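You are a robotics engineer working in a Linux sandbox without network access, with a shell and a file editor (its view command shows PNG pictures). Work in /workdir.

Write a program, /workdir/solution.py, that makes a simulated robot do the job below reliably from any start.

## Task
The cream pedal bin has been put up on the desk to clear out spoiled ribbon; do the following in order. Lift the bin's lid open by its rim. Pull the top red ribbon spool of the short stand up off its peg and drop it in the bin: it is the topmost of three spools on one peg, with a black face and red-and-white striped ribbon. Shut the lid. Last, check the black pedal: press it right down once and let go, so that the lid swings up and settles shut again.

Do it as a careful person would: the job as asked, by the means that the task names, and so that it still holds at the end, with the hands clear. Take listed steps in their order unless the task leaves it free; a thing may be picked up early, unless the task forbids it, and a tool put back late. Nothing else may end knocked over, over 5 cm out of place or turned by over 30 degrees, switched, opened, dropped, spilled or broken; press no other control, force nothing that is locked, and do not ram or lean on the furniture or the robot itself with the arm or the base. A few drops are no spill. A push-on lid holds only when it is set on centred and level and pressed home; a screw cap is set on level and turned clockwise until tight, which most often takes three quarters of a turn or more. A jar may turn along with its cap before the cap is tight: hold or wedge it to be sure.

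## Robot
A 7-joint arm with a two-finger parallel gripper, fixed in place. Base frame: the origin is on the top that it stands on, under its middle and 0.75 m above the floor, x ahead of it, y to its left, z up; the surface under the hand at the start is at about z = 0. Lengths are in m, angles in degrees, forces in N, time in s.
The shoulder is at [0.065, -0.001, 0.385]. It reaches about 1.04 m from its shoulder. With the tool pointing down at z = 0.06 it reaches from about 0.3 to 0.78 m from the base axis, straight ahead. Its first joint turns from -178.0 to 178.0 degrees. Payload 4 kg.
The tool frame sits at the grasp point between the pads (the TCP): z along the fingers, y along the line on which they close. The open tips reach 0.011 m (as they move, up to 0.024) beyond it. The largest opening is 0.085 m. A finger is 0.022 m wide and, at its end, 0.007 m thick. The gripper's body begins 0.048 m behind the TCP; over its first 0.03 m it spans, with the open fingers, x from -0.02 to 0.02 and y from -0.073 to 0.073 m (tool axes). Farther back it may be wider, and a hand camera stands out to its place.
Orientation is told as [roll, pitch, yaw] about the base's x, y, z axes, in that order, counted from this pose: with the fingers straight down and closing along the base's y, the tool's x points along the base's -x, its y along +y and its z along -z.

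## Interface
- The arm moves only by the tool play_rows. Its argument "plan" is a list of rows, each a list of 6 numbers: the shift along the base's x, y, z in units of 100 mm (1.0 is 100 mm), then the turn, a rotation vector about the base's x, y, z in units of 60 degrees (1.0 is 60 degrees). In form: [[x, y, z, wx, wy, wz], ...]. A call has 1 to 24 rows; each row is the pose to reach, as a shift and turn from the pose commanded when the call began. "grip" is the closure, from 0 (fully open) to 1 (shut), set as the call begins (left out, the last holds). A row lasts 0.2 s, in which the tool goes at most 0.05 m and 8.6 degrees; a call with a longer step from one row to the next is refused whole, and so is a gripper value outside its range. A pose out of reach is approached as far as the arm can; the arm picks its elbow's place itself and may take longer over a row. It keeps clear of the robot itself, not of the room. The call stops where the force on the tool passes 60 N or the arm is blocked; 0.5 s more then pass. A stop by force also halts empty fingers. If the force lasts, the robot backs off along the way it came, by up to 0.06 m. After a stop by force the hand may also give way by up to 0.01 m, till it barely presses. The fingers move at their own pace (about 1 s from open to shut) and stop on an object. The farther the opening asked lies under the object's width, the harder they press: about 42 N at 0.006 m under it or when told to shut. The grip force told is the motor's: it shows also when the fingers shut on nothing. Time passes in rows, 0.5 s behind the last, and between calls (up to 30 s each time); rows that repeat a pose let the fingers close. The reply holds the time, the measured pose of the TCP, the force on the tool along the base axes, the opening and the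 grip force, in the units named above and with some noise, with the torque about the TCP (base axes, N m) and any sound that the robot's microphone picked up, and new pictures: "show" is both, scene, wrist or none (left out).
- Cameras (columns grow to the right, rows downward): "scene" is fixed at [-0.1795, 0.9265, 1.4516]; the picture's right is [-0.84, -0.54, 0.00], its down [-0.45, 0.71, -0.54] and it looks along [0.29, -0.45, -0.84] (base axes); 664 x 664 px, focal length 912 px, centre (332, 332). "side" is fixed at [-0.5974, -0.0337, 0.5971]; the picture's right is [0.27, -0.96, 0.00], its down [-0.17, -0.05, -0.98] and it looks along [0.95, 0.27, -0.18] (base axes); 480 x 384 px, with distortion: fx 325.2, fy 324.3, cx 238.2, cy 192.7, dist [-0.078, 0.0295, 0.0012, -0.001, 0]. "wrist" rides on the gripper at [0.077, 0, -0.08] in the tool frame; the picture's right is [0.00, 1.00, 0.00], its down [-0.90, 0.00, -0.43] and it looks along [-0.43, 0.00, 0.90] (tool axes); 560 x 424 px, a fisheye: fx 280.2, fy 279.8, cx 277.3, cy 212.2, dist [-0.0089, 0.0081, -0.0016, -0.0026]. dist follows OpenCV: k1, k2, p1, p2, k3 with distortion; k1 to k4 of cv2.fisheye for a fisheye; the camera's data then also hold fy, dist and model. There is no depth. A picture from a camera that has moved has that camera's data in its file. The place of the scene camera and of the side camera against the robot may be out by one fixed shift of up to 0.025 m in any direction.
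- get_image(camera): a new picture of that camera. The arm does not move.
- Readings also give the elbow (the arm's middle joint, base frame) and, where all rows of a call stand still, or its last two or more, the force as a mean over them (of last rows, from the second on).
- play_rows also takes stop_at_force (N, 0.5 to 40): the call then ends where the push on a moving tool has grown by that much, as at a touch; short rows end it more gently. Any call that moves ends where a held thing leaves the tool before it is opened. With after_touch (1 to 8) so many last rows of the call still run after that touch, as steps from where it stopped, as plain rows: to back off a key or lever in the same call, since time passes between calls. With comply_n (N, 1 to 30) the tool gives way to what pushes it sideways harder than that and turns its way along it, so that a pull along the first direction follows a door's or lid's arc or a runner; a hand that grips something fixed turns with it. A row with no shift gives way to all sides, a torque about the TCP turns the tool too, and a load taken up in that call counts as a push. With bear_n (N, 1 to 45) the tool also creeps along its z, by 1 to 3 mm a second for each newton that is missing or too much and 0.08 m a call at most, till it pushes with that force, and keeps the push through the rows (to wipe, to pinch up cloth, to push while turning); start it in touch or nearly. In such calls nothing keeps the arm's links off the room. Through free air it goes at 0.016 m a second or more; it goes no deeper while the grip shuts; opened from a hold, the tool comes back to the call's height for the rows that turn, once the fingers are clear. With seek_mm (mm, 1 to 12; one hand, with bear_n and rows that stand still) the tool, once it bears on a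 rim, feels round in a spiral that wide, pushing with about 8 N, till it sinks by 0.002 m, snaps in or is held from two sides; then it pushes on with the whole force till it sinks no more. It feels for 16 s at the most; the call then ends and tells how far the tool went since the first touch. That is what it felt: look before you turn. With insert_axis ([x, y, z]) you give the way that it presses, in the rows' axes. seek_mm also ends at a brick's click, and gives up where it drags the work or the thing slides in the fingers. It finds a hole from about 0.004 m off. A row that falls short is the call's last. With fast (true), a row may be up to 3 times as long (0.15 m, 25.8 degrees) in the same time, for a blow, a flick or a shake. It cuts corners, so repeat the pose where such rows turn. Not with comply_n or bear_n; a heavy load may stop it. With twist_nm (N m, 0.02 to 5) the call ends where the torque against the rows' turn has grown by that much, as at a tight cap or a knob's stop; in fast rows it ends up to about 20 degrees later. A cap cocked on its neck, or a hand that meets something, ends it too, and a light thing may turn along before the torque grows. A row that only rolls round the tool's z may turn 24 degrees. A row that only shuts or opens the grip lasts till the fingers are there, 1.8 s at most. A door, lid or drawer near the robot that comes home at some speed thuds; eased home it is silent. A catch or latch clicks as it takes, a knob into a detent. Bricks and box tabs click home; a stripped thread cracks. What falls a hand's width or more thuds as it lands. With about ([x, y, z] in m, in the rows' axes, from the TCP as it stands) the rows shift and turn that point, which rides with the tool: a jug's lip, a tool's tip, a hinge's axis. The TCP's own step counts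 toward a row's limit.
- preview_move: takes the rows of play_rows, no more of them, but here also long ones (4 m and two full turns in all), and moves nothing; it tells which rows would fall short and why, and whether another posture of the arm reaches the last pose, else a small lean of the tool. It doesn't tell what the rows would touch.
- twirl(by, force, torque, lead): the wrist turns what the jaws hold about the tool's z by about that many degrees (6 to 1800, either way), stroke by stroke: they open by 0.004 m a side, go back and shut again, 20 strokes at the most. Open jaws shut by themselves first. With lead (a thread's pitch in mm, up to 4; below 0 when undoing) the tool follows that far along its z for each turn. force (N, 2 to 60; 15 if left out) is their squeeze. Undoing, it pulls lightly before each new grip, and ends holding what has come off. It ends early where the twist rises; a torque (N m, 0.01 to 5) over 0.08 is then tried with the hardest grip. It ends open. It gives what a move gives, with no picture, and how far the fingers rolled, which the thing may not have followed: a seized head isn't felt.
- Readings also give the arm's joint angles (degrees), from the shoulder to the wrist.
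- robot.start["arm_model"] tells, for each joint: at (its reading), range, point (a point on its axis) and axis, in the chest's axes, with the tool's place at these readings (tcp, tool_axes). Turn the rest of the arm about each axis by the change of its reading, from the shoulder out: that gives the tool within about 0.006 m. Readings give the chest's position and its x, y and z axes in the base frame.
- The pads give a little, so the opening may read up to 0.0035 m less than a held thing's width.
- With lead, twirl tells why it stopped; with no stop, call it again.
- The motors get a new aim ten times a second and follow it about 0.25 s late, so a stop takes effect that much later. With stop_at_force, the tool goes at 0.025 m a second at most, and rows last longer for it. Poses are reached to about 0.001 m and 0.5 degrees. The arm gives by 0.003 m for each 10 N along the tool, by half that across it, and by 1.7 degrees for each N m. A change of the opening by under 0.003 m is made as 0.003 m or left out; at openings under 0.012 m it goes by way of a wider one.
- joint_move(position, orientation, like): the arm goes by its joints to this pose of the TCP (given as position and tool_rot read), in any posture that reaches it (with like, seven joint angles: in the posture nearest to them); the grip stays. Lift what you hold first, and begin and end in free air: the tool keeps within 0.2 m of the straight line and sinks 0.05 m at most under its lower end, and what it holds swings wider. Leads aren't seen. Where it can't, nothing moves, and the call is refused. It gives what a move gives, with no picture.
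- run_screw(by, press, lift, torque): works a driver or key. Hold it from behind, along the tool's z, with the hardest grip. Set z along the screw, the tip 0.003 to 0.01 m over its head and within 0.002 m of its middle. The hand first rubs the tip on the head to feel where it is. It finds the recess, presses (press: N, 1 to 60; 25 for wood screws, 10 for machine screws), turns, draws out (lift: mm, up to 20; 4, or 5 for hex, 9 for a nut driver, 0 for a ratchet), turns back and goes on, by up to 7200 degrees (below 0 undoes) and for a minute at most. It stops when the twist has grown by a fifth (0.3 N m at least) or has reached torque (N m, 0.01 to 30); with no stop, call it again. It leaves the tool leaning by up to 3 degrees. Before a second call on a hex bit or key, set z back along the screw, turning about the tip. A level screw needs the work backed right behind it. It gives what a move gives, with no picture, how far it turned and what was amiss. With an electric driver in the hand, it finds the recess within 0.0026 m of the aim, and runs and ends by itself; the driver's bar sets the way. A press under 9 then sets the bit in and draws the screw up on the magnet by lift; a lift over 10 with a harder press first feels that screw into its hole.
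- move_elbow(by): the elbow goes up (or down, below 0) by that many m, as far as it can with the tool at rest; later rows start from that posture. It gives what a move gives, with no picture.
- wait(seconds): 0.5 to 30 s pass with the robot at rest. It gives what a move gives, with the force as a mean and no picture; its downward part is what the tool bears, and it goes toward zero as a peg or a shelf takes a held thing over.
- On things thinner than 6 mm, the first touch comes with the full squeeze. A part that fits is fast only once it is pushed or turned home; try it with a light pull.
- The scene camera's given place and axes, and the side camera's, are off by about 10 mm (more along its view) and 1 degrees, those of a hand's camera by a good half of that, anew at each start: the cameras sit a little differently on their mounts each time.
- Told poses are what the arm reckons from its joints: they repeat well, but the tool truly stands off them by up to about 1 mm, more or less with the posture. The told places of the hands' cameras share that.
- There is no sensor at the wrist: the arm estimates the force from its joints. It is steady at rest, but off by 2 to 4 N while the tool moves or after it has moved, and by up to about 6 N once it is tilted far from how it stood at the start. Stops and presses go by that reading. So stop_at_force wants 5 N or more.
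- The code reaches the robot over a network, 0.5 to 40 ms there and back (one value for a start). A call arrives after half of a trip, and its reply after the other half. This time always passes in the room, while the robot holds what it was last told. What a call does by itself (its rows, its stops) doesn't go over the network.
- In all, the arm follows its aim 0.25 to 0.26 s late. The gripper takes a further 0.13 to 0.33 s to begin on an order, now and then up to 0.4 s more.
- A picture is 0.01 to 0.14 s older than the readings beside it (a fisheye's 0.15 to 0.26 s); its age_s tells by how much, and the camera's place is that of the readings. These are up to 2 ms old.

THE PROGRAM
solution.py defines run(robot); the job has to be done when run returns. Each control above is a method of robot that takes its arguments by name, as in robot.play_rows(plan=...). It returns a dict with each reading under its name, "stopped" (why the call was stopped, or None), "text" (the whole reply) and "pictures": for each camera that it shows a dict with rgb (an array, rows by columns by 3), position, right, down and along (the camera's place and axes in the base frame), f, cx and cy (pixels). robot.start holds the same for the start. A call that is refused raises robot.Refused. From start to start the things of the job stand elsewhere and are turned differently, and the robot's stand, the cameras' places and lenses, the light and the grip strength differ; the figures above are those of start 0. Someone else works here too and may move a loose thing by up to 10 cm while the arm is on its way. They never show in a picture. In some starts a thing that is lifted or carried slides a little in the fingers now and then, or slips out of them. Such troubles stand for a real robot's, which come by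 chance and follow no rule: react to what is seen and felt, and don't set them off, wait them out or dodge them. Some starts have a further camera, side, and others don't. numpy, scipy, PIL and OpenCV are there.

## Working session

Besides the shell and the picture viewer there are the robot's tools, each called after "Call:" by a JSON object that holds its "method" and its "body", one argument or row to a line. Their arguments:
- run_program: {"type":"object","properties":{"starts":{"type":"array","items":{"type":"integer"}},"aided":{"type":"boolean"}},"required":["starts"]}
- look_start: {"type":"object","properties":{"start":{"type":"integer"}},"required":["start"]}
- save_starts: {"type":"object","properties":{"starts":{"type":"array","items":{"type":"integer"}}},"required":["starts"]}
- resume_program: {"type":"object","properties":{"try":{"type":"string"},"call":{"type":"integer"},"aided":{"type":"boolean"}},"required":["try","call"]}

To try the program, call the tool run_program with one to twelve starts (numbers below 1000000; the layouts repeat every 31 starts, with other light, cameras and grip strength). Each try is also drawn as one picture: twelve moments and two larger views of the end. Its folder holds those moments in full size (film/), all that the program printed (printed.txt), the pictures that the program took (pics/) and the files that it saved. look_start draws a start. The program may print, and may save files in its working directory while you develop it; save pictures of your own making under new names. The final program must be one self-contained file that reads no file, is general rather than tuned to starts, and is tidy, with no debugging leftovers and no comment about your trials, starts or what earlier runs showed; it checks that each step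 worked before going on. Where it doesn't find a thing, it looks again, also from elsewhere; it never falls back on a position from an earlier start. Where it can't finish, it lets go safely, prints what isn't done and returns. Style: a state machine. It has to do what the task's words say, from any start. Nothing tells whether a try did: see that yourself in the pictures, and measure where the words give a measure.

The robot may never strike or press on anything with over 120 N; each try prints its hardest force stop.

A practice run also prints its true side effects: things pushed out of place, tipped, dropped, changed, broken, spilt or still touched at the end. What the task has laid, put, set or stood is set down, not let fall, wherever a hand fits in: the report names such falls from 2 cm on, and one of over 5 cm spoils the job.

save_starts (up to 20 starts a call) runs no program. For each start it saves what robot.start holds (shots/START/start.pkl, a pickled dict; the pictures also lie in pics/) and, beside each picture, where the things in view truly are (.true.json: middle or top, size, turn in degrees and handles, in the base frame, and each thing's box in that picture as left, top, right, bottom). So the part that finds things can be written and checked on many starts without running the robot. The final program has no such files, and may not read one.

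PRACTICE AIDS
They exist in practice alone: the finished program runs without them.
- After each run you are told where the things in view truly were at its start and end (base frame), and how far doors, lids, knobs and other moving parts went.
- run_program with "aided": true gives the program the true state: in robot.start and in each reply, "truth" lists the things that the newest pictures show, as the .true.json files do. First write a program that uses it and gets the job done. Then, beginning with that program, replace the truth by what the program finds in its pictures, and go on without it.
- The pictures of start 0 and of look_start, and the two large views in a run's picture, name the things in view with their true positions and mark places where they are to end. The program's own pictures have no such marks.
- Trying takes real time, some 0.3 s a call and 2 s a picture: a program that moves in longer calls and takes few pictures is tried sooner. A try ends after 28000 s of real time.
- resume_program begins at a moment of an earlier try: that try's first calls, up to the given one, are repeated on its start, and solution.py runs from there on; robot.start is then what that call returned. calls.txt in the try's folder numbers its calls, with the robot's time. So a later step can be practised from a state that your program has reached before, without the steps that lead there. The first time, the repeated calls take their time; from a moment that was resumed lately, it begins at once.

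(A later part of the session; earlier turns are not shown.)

```bash
cd /workdir; ls runs/018_start310 runs/018_start310/film runs/018_start310/pics | head -40; sed -n '60,70p' runs/018_start310/calls.txt | cut -c1-200; cat > dev_films.py <<'E'
import sys,glob,cv2,numpy as np
rows=[]
for r in sorted(glob.glob(sys.argv[1])):
    im=cv2.imread(r+'/film.png'); t=[im[200*(k//4):200*(k//4)+200,320*(k%4)+60:320*(k%4)+260] for k in range(5,12)]
    row=np.hstack(t).copy(); cv2.putText(row,r.split('start')[1],(3,20),0,0.7,(0,255,255),2); rows.append(row)
cv2.imwrite('/tmp/o.png',np.vstack(rows))
E
python3 dev_films.py 'runs/018_*'
```

```text
runs/018_start310:
calls.txt
film
film.png
pics
printed.txt
solution.py

runs/018_start310/film:
00_0s.png
01_19s.png
02_39s.png
03_59s.png
04_86s.png
05_137s.png
06_170s.png
07_207s.png
08_266s.png
09_330s.png
10_384s.png
11_406s.png

runs/018_start310/pics:
000_scene.json
000_scene.png
000_side.json
000_side.png
000_wrist.json
000_wrist.png
001_scene.json
001_scene.png
006_wrist.json
006_wrist.png
009_wrist.json
009_wrist.png
013_wrist.json
013_wrist.png
018_wrist.json
018_wrist.png
021_wrist.json
60 137.1 s joint_move
61 140.0 s joint_move
62 142.8 s joint_move
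63 145.1 s joint_move
64 146.1 s wait
65 146.1 s get_image
66 146.3 s get_image
67 150.7 s play_rows
68 152.0 s play_rows
69 169.8 s play_rows
70 171.1 s play_rows
```

View /tmp/o.png

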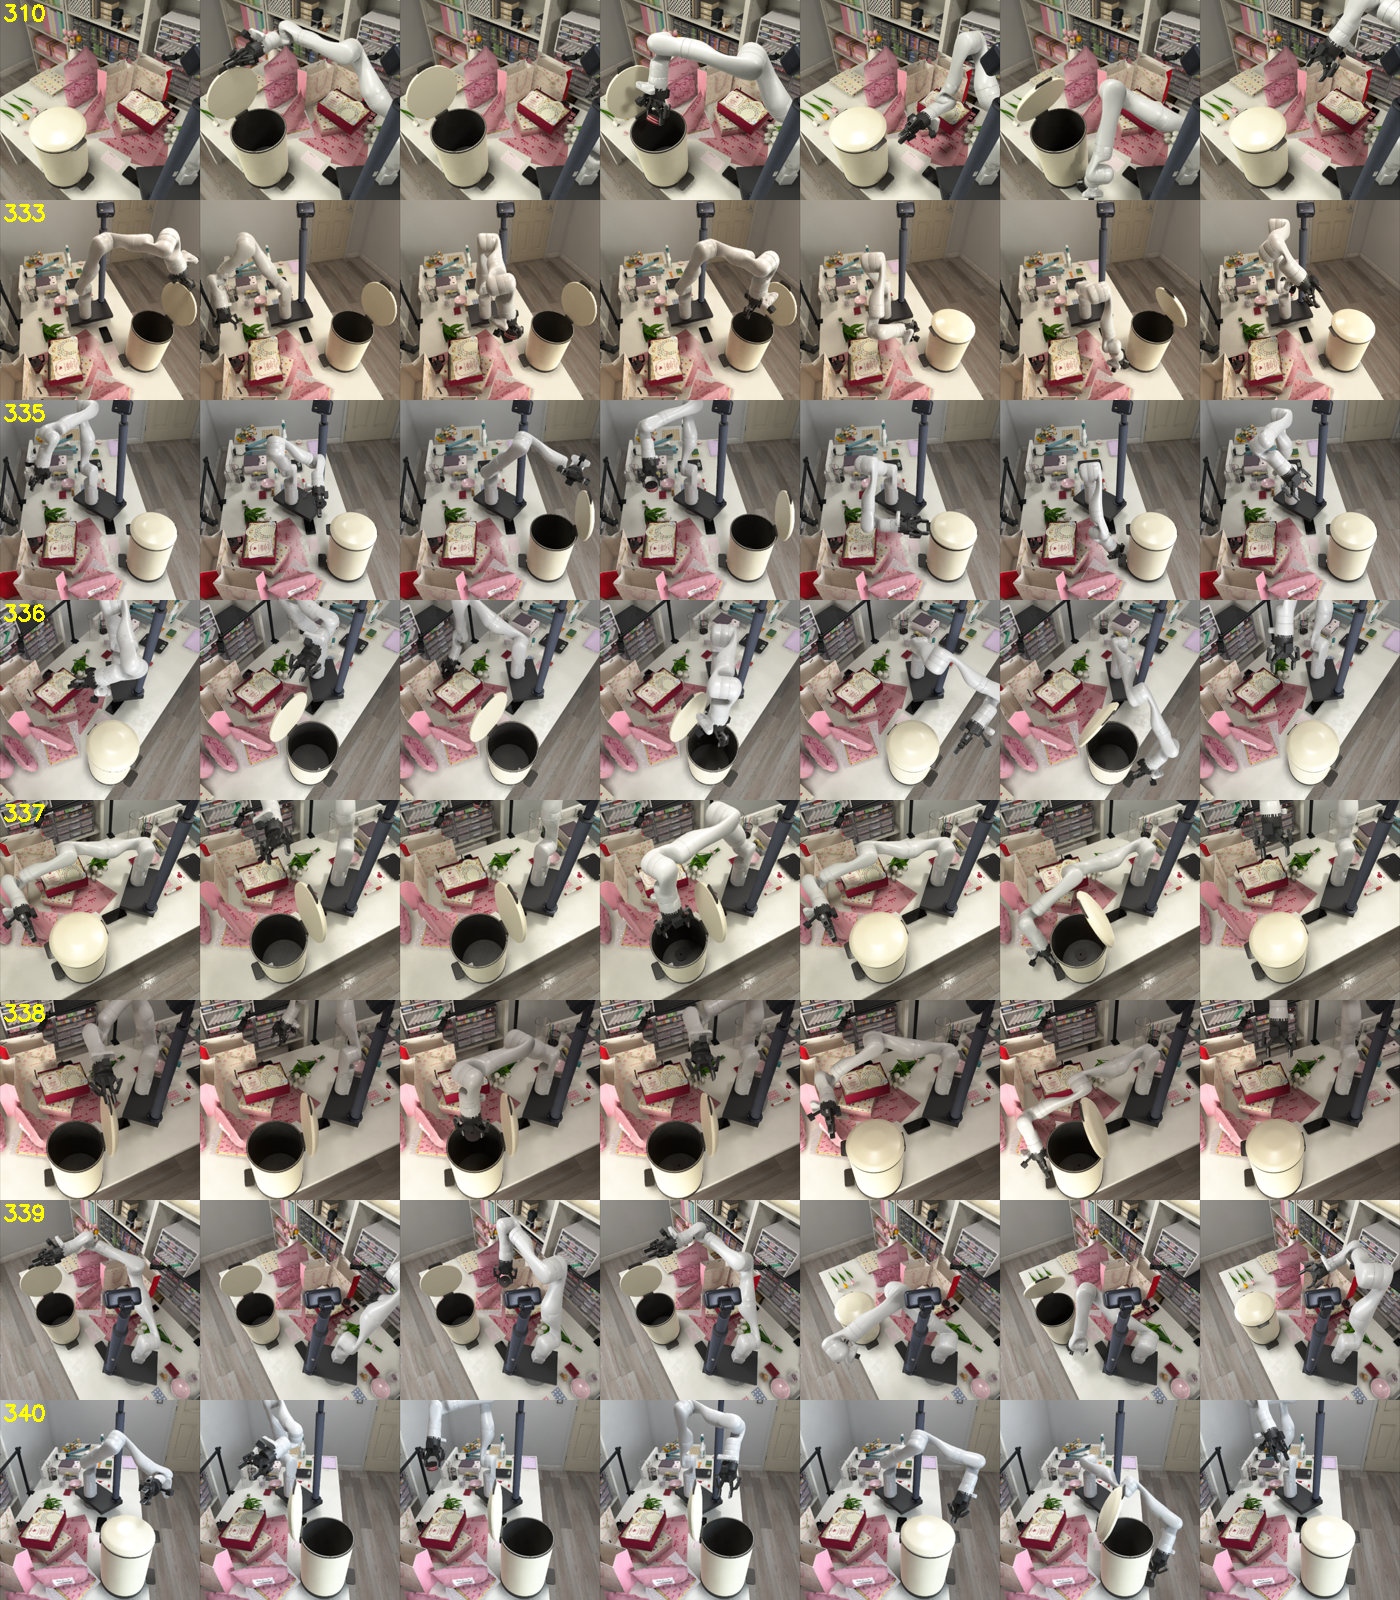

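Call:
{"method": "run_program", "body": {
  "starts": [3101,3103,3105,3109,3111,3113,3115,3116],
  "aided": false
}}

```text
start 3101: the program ran to its end; ended at 378 s after 168 calls; force stops 0; side effects: none; picture: runs/019_start3101/film.png
truly, at the start (base frame, m): pedal bin lid middle [0.255, 0.648, 0.363], turned to -0.0 degrees (shut 0.0, open 94.0); ribbon spool middle [0.606, -0.034, 0.071], turned -135.0 degrees; pedal bin middle [0.256, 0.648, 0.173], turned -131.0 degrees; pedal middle [0.143, 0.746, 0.039], turned to -0.0 degrees (shut 0.0, open 6.0); bow sticker middle [0.382, 0.113, 0.176], turned -135.0 degrees; yellow backing card middle [0.455, 0.098, 0.176], turned -135.0 degrees; sticker pouch middle [0.475, 0.109, 0.176], turned -135.0 degrees; phone cradle middle [0.698, -0.048, 0.395], turned to 17.0 degrees (shut -90.0, open 90.0); phone holder boom middle [0.515, -0.317, 0.399], turned to 0.0 degrees (shut 0.0, open 75.0); tissue-wrapped parcel middle [0.513, 0.142, 0.134], turned -140.0 degrees; thank-you card middle [0.567, 0.19, 0.177], turned -135.0 degrees; care card middle [0.564, 0.195, 0.176], turned -135.0 degrees; gift note card middle [0.57, 0.196, 0.176], turned -135.0 degrees; red gift box middle [0.516, 0.138, 0.131], turned -140.0 degrees; rope handle middle [0.724, 0.072, 0.222], turned to -0.0 degrees (shut 0.0, open 178.0)
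truly, at the end (base frame, m): pedal bin lid middle [0.255, 0.649, 0.363], turned to -0.0 degrees (shut 0.0, open 94.0); ribbon spool middle [0.241, 0.672, 0.058], turned 103.0 degrees; pedal bin middle [0.256, 0.648, 0.173], turned -131.0 degrees; pedal middle [0.143, 0.747, 0.039], turned to -0.0 degrees (shut 0.0, open 6.0)
truly, parts that move: pedal bin lid turns from 0 (shut) to 94 (open) degrees: -0 at the start, -0 to 94 on the way, -0 at the end; pedal turns from 0 (shut) to 6 (open) degrees: -0 at the start, -0 to 6.5 on the way, -0 at the end; phone cradle turns from -90 (shut) to 90 (open) degrees: 17 at the start, 17 to 17 on the way, 17 at the end; phone holder boom turns from 0 (shut) to 75 (open) degrees: 0 at the start, 0 to 0 on the way, 0 at the end; rope handle turns from 0 (shut) to 178 (open) degrees: -0 at the start, -0 to -0 on the way, -0 at the end; cradle jaw slides from 0 (shut) to 22 (open) mm: -0 at the start, -0 to -0 on the way, -0 at the end; top right drawer of the white chest slides from 0 (shut) to 204 (open) mm: 0 at the start, 0 to 0 on the way, 0 at the end; ribbon handle turns from 0 (shut) to 178 (open) degrees: -0 at the start, -0 to -0 on the way, -0 at the end
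survey
find bin
find spool
open lid
pick spool
drop spool
shut lid
press pedal
stand clear
The job is done.

start 3103: the program ran to its end; ended at 385 s after 159 calls; force stops 0; side effects: none; picture: runs/019_start3103/film.png
truly, at the start (base frame, m): pedal bin lid middle [0.243, 0.59, 0.363], turned to -0.0 degrees (shut 0.0, open 94.0); ribbon spool middle [0.606, -0.034, 0.071], turned -135.0 degrees; pedal bin middle [0.244, 0.59, 0.173], turned -45.0 degrees; pedal middle [0.138, 0.484, 0.039], turned to -0.0 degrees (shut 0.0, open 6.0); cradle jaw middle [0.689, 0.015, 0.397], slid to -0.0 (shut 0.0, open 0.022); bow sticker middle [0.382, 0.113, 0.176], turned -135.0 degrees; yellow backing card middle [0.455, 0.098, 0.176], turned -135.0 degrees; phone cradle middle [0.698, -0.048, 0.395], turned to 17.0 degrees (shut -90.0, open 90.0); sticker pouch middle [0.475, 0.109, 0.176], turned -135.0 degrees; phone holder boom middle [0.515, -0.317, 0.399], turned to 0.0 degrees (shut 0.0, open 75.0); tissue-wrapped parcel middle [0.513, 0.142, 0.134], turned -140.0 degrees; thank-you card middle [0.567, 0.19, 0.177], turned -135.0 degrees; care card middle [0.564, 0.195, 0.176], turned -135.0 degrees; gift note card middle [0.57, 0.196, 0.176], turned -135.0 degrees; red gift box middle [0.516, 0.138, 0.131], turned -140.0 degrees; rope handle middle [0.724, 0.072, 0.222], turned to -0.0 degrees (shut 0.0, open 178.0)
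truly, at the end (base frame, m): pedal bin lid middle [0.243, 0.59, 0.363], turned to -0.0 degrees (shut 0.0, open 94.0); ribbon spool middle [0.187, 0.594, 0.058], turned -161.0 degrees; pedal bin middle [0.244, 0.59, 0.173], turned -45.0 degrees; pedal middle [0.138, 0.484, 0.039], turned to -0.0 degrees (shut 0.0, open 6.0); bow sticker middle [0.382, 0.113, 0.176], turned -135.0 degrees; sticker pouch middle [0.475, 0.109, 0.176], turned -135.0 degrees; yellow backing card middle [0.455, 0.098, 0.176], turned -135.0 degrees; care card middle [0.564, 0.195, 0.176], turned -135.0 degrees; thank-you card middle [0.567, 0.19, 0.177], turned -135.0 degrees; gift note card middle [0.57, 0.196, 0.176], turned -135.0 degrees; cradle jaw middle [0.689, 0.015, 0.397], slid to -0.0 (shut 0.0, open 0.022); tissue-wrapped parcel middle [0.513, 0.142, 0.134], turned -140.0 degrees
truly, parts that move: pedal bin lid turns from 0 (shut) to 94 (open) degrees: -0 at the start, -0 to 94 on the way, -0 at the end; pedal turns from 0 (shut) to 6 (open) degrees: -0 at the start, -0 to 6.5 on the way, -0 at the end; cradle jaw slides from 0 (shut) to 22 (open) mm: -0 at the start, -0 to -0 on the way, -0 at the end; phone cradle turns from -90 (shut) to 90 (open) degrees: 17 at the start, 17 to 17 on the way, 17 at the end; phone holder boom turns from 0 (shut) to 75 (open) degrees: 0 at the start, 0 to 0 on the way, 0 at the end; rope handle turns from 0 (shut) to 178 (open) degrees: -0 at the start, -0 to -0 on the way, -0 at the end; top right drawer of the white chest slides from 0 (shut) to 204 (open) mm: 0 at the start, 0 to 0 on the way, 0 at the end; third-row right drawer of the white chest slides from 0 (shut) to 204 (open) mm: 0 at the start, 0 to 0 on the way, 0 at the end
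survey
find bin
find spool
open lid
pick spool
drop spool
shut lid
press pedal
stand clear
The job is done.

start 3105: the program ran to its end; ended at 334 s after 138 calls; force stops 0; side effects: none; picture: runs/019_start3105/film.png
truly, at the start (base frame, m): pedal bin lid middle [0.483, 0.302, 0.363], turned to -0.0 degrees (shut 0.0, open 94.0); ribbon spool middle [0.354, -0.403, 0.071], turned -180.0 degrees; pedal bin middle [0.483, 0.303, 0.173], turned 2.0 degrees; pedal middle [0.49, 0.153, 0.039], turned to -0.0 degrees (shut 0.0, open 6.0); bow sticker middle [0.3, -0.14, 0.176], turned 180.0 degrees; sticker pouch middle [0.363, -0.209, 0.176], turned 180.0 degrees; yellow backing card middle [0.341, -0.203, 0.176], turned 180.0 degrees; care card middle [0.487, -0.21, 0.176], turned 180.0 degrees; thank-you card middle [0.485, -0.217, 0.177], turned 180.0 degrees; gift note card middle [0.492, -0.215, 0.176], turned 180.0 degrees; cradle jaw middle [0.448, -0.427, 0.397], slid to -0.0 (shut 0.0, open 0.022); tissue-wrapped parcel middle [0.414, -0.212, 0.134], turned 175.0 degrees; red gift box middle [0.413, -0.217, 0.131], turned 175.0 degrees; phone cradle middle [0.41, -0.478, 0.395], turned to 17.0 degrees (shut -90.0, open 90.0); pink box's lid middle [0.438, -0.211, 0.073], turned -127.0 degrees
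truly, at the end (base frame, m): pedal bin lid middle [0.48, 0.304, 0.363], turned to -0.0 degrees (shut 0.0, open 94.0); ribbon spool middle [0.494, 0.26, 0.037], turned -74.0 degrees; pedal bin middle [0.479, 0.305, 0.173], turned 3.0 degrees; pedal middle [0.486, 0.155, 0.039], turned to -0.0 degrees (shut 0.0, open 6.0)
truly, parts that move: pedal bin lid turns from 0 (shut) to 94 (open) degrees: -0 at the start, -0 to 90.2 on the way, -0 at the end; pedal turns from 0 (shut) to 6 (open) degrees: -0 at the start, -0 to 6.5 on the way, -0 at the end; cradle jaw slides from 0 (shut) to 22 (open) mm: -0 at the start, -0 to -0 on the way, -0 at the end; phone cradle turns from -90 (shut) to 90 (open) degrees: 17 at the start, 17 to 17 on the way, 17 at the end; phone holder boom turns from 0 (shut) to 75 (open) degrees: 0 at the start, 0 to 0 on the way, 0 at the end; top right drawer of the white chest slides from 0 (shut) to 204 (open) mm: 0 at the start, 0 to 0 on the way, 0 at the end; third-row right drawer of the white chest slides from 0 (shut) to 204 (open) mm: 0 at the start, 0 to 0 on the way, 0 at the end; second-row right drawer of the white chest slides from 0 (shut) to 204 (open) mm: 0 at the start, 0 to 0 on the way, 0 at the end
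survey
find bin
find spool
open lid
pick spool
drop spool
shut lid
press pedal
stand clear
The job is done.

start 3109: the program ran to its end; ended at 377 s after 156 calls; force stops 0; side effects: none; picture: runs/019_start3109/film.png
truly, at the start (base frame, m): pedal bin lid middle [0.51, 0.313, 0.363], turned to -0.0 degrees (shut 0.0, open 94.0); ribbon spool middle [0.354, -0.403, 0.071], turned -180.0 degrees; pedal bin middle [0.511, 0.313, 0.173], turned -86.0 degrees; pedal middle [0.361, 0.301, 0.039], turned to -0.0 degrees (shut 0.0, open 6.0); bow sticker middle [0.3, -0.14, 0.176], turned 180.0 degrees; sticker pouch middle [0.363, -0.209, 0.176], turned 180.0 degrees; yellow backing card middle [0.341, -0.203, 0.176], turned 180.0 degrees; care card middle [0.487, -0.21, 0.176], turned 180.0 degrees; thank-you card middle [0.485, -0.217, 0.177], turned 180.0 degrees; gift note card middle [0.492, -0.215, 0.176], turned 180.0 degrees; tissue-wrapped parcel middle [0.414, -0.212, 0.134], turned 175.0 degrees; cradle jaw middle [0.448, -0.427, 0.397], slid to -0.0 (shut 0.0, open 0.022); red gift box middle [0.413, -0.217, 0.131], turned 175.0 degrees
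truly, at the end (base frame, m): pedal bin lid middle [0.51, 0.313, 0.363], turned to -0.0 degrees (shut 0.0, open 94.0); ribbon spool middle [0.469, 0.327, 0.037], turned 167.0 degrees; pedal bin middle [0.511, 0.313, 0.173], turned -86.0 degrees; pedal middle [0.361, 0.301, 0.039], turned to -0.0 degrees (shut 0.0, open 6.0); sticker pouch middle [0.363, -0.209, 0.176], turned 180.0 degrees; care card middle [0.487, -0.211, 0.176], turned 180.0 degrees; thank-you card middle [0.485, -0.217, 0.177], turned 180.0 degrees; gift note card middle [0.492, -0.215, 0.176], turned 180.0 degrees; tissue-wrapped parcel middle [0.414, -0.212, 0.134], turned 175.0 degrees; cradle jaw middle [0.448, -0.427, 0.397], slid to -0.0 (shut 0.0, open 0.022)
truly, parts that move: pedal bin lid turns from 0 (shut) to 94 (open) degrees: -0 at the start, -0 to 91.1 on the way, -0 at the end; pedal turns from 0 (shut) to 6 (open) degrees: -0 at the start, -0 to 6.5 on the way, -0 at the end; cradle jaw slides from 0 (shut) to 22 (open) mm: -0 at the start, -0 to -0 on the way, -0 at the end; phone cradle turns from -90 (shut) to 90 (open) degrees: 17 at the start, 17 to 17 on the way, 17 at the end; rope handle turns from 0 (shut) to 178 (open) degrees: -0 at the start, -0 to -0 on the way, -0 at the end; phone holder boom turns from 0 (shut) to 75 (open) degrees: 0 at the start, 0 to 0 on the way, 0 at the end; top right drawer of the white chest slides from 0 (shut) to 204 (open) mm: 0 at the start, 0 to 0 on the way, 0 at the end; third-row right drawer of the white chest slides from 0 (shut) to 204 (open) mm: 0 at the start, 0 to 0 on the way, 0 at the end
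survey
find bin
find spool
open lid
pick spool
drop spool
shut lid
press pedal
stand clear
The job is done.

start 3111: the program ran to its end; ended at 371 s after 155 calls; force stops 0; side effects: none; picture: runs/019_start3111/film.png
truly, at the start (base frame, m): pedal bin lid middle [0.204, 0.564, 0.363], turned to -0.0 degrees (shut 0.0, open 94.0); ribbon spool middle [0.606, -0.034, 0.071], turned -135.0 degrees; pedal bin middle [0.203, 0.564, 0.173], turned 125.0 degrees; pedal middle [0.326, 0.65, 0.039], turned to -0.0 degrees (shut 0.0, open 6.0); cradle jaw middle [0.689, 0.015, 0.397], slid to -0.0 (shut 0.0, open 0.022); bow sticker middle [0.382, 0.113, 0.176], turned -135.0 degrees; yellow backing card middle [0.455, 0.098, 0.176], turned -135.0 degrees; phone cradle middle [0.698, -0.048, 0.395], turned to 17.0 degrees (shut -90.0, open 90.0); sticker pouch middle [0.475, 0.109, 0.176], turned -135.0 degrees; phone holder boom middle [0.515, -0.317, 0.399], turned to 0.0 degrees (shut 0.0, open 75.0); tissue-wrapped parcel middle [0.513, 0.142, 0.134], turned -140.0 degrees; thank-you card middle [0.567, 0.19, 0.177], turned -135.0 degrees; care card middle [0.564, 0.195, 0.176], turned -135.0 degrees; gift note card middle [0.57, 0.196, 0.176], turned -135.0 degrees; red gift box middle [0.516, 0.138, 0.131], turned -140.0 degrees; rope handle middle [0.724, 0.072, 0.222], turned to -0.0 degrees (shut 0.0, open 178.0)
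truly, at the end (base frame, m): pedal bin lid middle [0.204, 0.564, 0.363], turned to -0.0 degrees (shut 0.0, open 94.0); ribbon spool middle [0.235, 0.594, 0.037], turned 44.0 degrees; pedal bin middle [0.203, 0.564, 0.173], turned 125.0 degrees; pedal middle [0.326, 0.65, 0.039], turned to -0.0 degrees (shut 0.0, open 6.0)
truly, parts that move: pedal bin lid turns from 0 (shut) to 94 (open) degrees: -0 at the start, -0 to 94 on the way, -0 at the end; pedal turns from 0 (shut) to 6 (open) degrees: -0 at the start, -0 to 6.5 on the way, -0 at the end; cradle jaw slides from 0 (shut) to 22 (open) mm: -0 at the start, -0 to -0 on the way, -0 at the end; phone cradle turns from -90 (shut) to 90 (open) degrees: 17 at the start, 17 to 17 on the way, 17 at the end; phone holder boom turns from 0 (shut) to 75 (open) degrees: 0 at the start, 0 to 0 on the way, 0 at the end; rope handle turns from 0 (shut) to 178 (open) degrees: -0 at the start, -0 to -0 on the way, -0 at the end
survey
find bin
find spool
open lid
pick spool
drop spool
shut lid
press pedal
stand clear
The job is done.

start 3113: the program ran to its end; ended at 368 s after 158 calls; force stops 0; side effects: none; picture: runs/019_start3113/film.png
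truly, at the start (base frame, m): pedal bin lid middle [0.229, 0.569, 0.363], turned to -0.0 degrees (shut 0.0, open 94.0); ribbon spool middle [0.606, -0.034, 0.071], turned -135.0 degrees; pedal bin middle [0.228, 0.568, 0.173], turned 135.0 degrees; pedal middle [0.335, 0.674, 0.039], turned to -0.0 degrees (shut 0.0, open 6.0); cradle jaw middle [0.689, 0.015, 0.397], slid to -0.0 (shut 0.0, open 0.022); bow sticker middle [0.382, 0.113, 0.176], turned -135.0 degrees; phone cradle middle [0.698, -0.048, 0.395], turned to 17.0 degrees (shut -90.0, open 90.0); yellow backing card middle [0.455, 0.098, 0.176], turned -135.0 degrees; sticker pouch middle [0.475, 0.109, 0.176], turned -135.0 degrees; phone holder boom middle [0.515, -0.317, 0.399], turned to 0.0 degrees (shut 0.0, open 75.0); tissue-wrapped parcel middle [0.513, 0.142, 0.134], turned -140.0 degrees; thank-you card middle [0.567, 0.19, 0.177], turned -135.0 degrees; care card middle [0.564, 0.195, 0.176], turned -135.0 degrees; gift note card middle [0.57, 0.196, 0.176], turned -135.0 degrees; red gift box middle [0.516, 0.138, 0.131], turned -140.0 degrees; rope handle middle [0.724, 0.072, 0.222], turned to -0.0 degrees (shut 0.0, open 178.0)
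truly, at the end (base frame, m): pedal bin lid middle [0.229, 0.569, 0.363], turned to -0.0 degrees (shut 0.0, open 94.0); ribbon spool middle [0.26, 0.593, 0.037], turned 34.0 degrees; pedal bin middle [0.228, 0.568, 0.173], turned 135.0 degrees; pedal middle [0.335, 0.674, 0.039], turned to -0.0 degrees (shut 0.0, open 6.0)
truly, parts that move: pedal bin lid turns from 0 (shut) to 94 (open) degrees: -0 at the start, -0 to 94 on the way, -0 at the end; pedal turns from 0 (shut) to 6 (open) degrees: -0 at the start, -0 to 6.5 on the way, -0 at the end; cradle jaw slides from 0 (shut) to 22 (open) mm: -0 at the start, -0 to -0 on the way, -0 at the end; phone cradle turns from -90 (shut) to 90 (open) degrees: 17 at the start, 17 to 17 on the way, 17 at the end; phone holder boom turns from 0 (shut) to 75 (open) degrees: 0 at the start, 0 to 0 on the way, 0 at the end; rope handle turns from 0 (shut) to 178 (open) degrees: -0 at the start, -0 to -0 on the way, -0 at the end; third-row right drawer of the white chest slides from 0 (shut) to 204 (open) mm: 0 at the start, 0 to 0 on the way, 0 at the end; second-row right drawer of the white chest slides from 0 (shut) to 204 (open) mm: 0 at the start, 0 to 0 on the way, 0 at the end
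survey
find bin
find spool
open lid
pick spool
drop spool
shut lid
press pedal
stand clear
The job is done.

start 3115: the program ran to its end; ended at 394 s after 162 calls; force stops 0; side effects: none; picture: runs/019_start3115/film.png
truly, at the start (base frame, m): pedal bin lid middle [0.54, 0.249, 0.363], turned to -0.0 degrees (shut 0.0, open 94.0); ribbon spool middle [0.404, -0.453, 0.071], turned -180.0 degrees; pedal bin middle [0.541, 0.249, 0.173], turned -102.0 degrees; pedal middle [0.394, 0.279, 0.039], turned to -0.0 degrees (shut 0.0, open 6.0); bow sticker middle [0.35, -0.19, 0.176], turned 180.0 degrees; sticker pouch middle [0.413, -0.259, 0.176], turned 180.0 degrees; yellow backing card middle [0.391, -0.253, 0.176], turned 180.0 degrees; care card middle [0.537, -0.26, 0.176], turned 180.0 degrees; thank-you card middle [0.535, -0.267, 0.177], turned 180.0 degrees; gift note card middle [0.542, -0.265, 0.176], turned 180.0 degrees; tissue-wrapped parcel middle [0.463, -0.262, 0.134], turned 175.0 degrees; red gift box middle [0.463, -0.267, 0.131], turned 175.0 degrees; cradle jaw middle [0.498, -0.477, 0.397], slid to -0.0 (shut 0.0, open 0.022)
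truly, at the end (base frame, m): pedal bin lid middle [0.538, 0.249, 0.363], turned to -0.0 degrees (shut 0.0, open 94.0); ribbon spool middle [0.572, 0.248, 0.058], turned -30.0 degrees; pedal bin middle [0.539, 0.249, 0.173], turned -102.0 degrees; pedal middle [0.392, 0.281, 0.039], turned to -0.0 degrees (shut 0.0, open 6.0)
truly, parts that move: pedal bin lid turns from 0 (shut) to 94 (open) degrees: -0 at the start, -0 to 90.7 on the way, -0 at the end; pedal turns from 0 (shut) to 6 (open) degrees: -0 at the start, -0 to 6.5 on the way, -0 at the end; cradle jaw slides from 0 (shut) to 22 (open) mm: -0 at the start, -0 to -0 on the way, -0 at the end; phone holder boom turns from 0 (shut) to 75 (open) degrees: 0 at the start, 0 to 0 on the way, 0 at the end; phone cradle turns from -90 (shut) to 90 (open) degrees: 17 at the start, 17 to 17 on the way, 17 at the end; rope handle turns from 0 (shut) to 178 (open) degrees: -0 at the start, -0 to -0 on the way, -0 at the end; top right drawer of the white chest slides from 0 (shut) to 204 (open) mm: 0 at the start, 0 to 0 on the way, 0 at the end; third-row right drawer of the white chest slides from 0 (shut) to 204 (open) mm: 0 at the start, 0 to 0 on the way, 0 at the end
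survey
find bin
find spool
open lid
pick spool
drop spool
shut lid
press pedal
stand clear
The job is done.

start 3116: the program ran to its end; ended at 392 s after 163 calls; force stops 0; side effects: none; picture: runs/019_start3116/film.png
truly, at the start (base frame, m): pedal bin lid middle [0.31, 0.669, 0.363], turned to -0.0 degrees (shut 0.0, open 94.0); ribbon spool middle [0.606, -0.034, 0.071], turned -135.0 degrees; pedal bin middle [0.31, 0.668, 0.173], turned -146.0 degrees; pedal middle [0.226, 0.792, 0.039], turned to -0.0 degrees (shut 0.0, open 6.0); bow sticker middle [0.382, 0.113, 0.176], turned -135.0 degrees; cradle jaw middle [0.689, 0.015, 0.397], slid to -0.0 (shut 0.0, open 0.022); yellow backing card middle [0.455, 0.098, 0.176], turned -135.0 degrees; sticker pouch middle [0.475, 0.109, 0.176], turned -135.0 degrees; phone cradle middle [0.698, -0.048, 0.395], turned to 17.0 degrees (shut -90.0, open 90.0); phone holder boom middle [0.515, -0.317, 0.399], turned to 0.0 degrees (shut 0.0, open 75.0); tissue-wrapped parcel middle [0.513, 0.142, 0.134], turned -140.0 degrees; thank-you card middle [0.567, 0.19, 0.177], turned -135.0 degrees; care card middle [0.564, 0.195, 0.176], turned -135.0 degrees; gift note card middle [0.57, 0.196, 0.176], turned -135.0 degrees; red gift box middle [0.516, 0.138, 0.131], turned -140.0 degrees; rope handle middle [0.724, 0.072, 0.222], turned to -0.0 degrees (shut 0.0, open 178.0)
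truly, at the end (base frame, m): pedal bin lid middle [0.31, 0.669, 0.363], turned to -0.0 degrees (shut 0.0, open 94.0); ribbon spool middle [0.269, 0.653, 0.037], turned -142.0 degrees; pedal bin middle [0.31, 0.668, 0.173], turned -146.0 degrees; pedal middle [0.226, 0.793, 0.039], turned to -0.0 degrees (shut 0.0, open 6.0)
truly, parts that move: pedal bin lid turns from 0 (shut) to 94 (open) degrees: -0 at the start, -0 to 94 on the way, -0 at the end; pedal turns from 0 (shut) to 6 (open) degrees: -0 at the start, -0 to 6.5 on the way, -0 at the end; cradle jaw slides from 0 (shut) to 22 (open) mm: -0 at the start, -0 to -0 on the way, -0 at the end; phone cradle turns from -90 (shut) to 90 (open) degrees: 17 at the start, 17 to 17 on the way, 17 at the end; phone holder boom turns from 0 (shut) to 75 (open) degrees: 0 at the start, 0 to 0 on the way, 0 at the end; rope handle turns from 0 (shut) to 178 (open) degrees: -0 at the start, -0 to -0 on the way, -0 at the end; top right drawer of the white chest slides from 0 (shut) to 204 (open) mm: 0 at the start, 0 to 0 on the way, 0 at the end; third-row right drawer of the white chest slides from 0 (shut) to 204 (open) mm: 0 at the start, 0 to 0 on the way, 0 at the end
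survey
find bin
find spool
open lid
pick spool
drop spool
shut lid
press pedal
stand clear
The job is done.
```

```bash
cd /workdir; python3 dev_films.py 'runs/019_*'; python3 -c "
import cv2; im=cv2.imread('/tmp/o.png'); cv2.imwrite('/tmp/o.png',cv2.resize(im,None,fx=0.8,fy=0.8,interpolation=cv2.INTER_AREA))"; cmp solution.py runs/019_start3116/solution.py && cmp solution.py runs/018_start310/solution.py && echo same; cp solution.py old/solution_final_16of16.py; grep -n '#' solution.py | cut -c1-130
```

```text
same
19:# The bin, in its own frame: x towards the pedal, z up from the desk.
30:# The spool and its stand.
34:# The robot.
51:# ---------------------------------------------------------------- geometry
159:# ---------------------------------------------------------------- pictures
161:# How far a camera may sit off its told place (m) and axes (radians), along its right, down and view.
178:        # The square root evens out the contrast between lit and shaded parts.
236:# ---------------------------------------------------------------- seeing the bin
239:# Points that look dark in the open bin, and points that look smooth and pale on the shut one.
480:# ---------------------------------------------------------------- seeing the spool
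566:# ---------------------------------------------------------------- the hand's camera against itself
611:# ---------------------------------------------------------------- seeing the clutter
613:# A seen point with fewer others than this near it is taken for a stray.
679:# ---------------------------------------------------------------- the arm and what it must keep off
681:# Balls that cover the links: (from joint, to joint, share of the way, radius).
686:# Balls that cover the hand, in the tool frame: (x, y, z, radius).
690:# Balls that cover one shut finger, and the share of the half opening by which each moves out.
788:        # Upright cylinders within which the arm may be swung: (middle, radius, floor).
964:# ---------------------------------------------------------------- ways of doing each step
1151:# ---------------------------------------------------------------- driving the robot
1253:# ---------------------------------------------------------------- the job
1261:        # ValueError: a fit or a search that has too little to go on.
1295:    # ---- what the states share
1440:    # ---- the states
```

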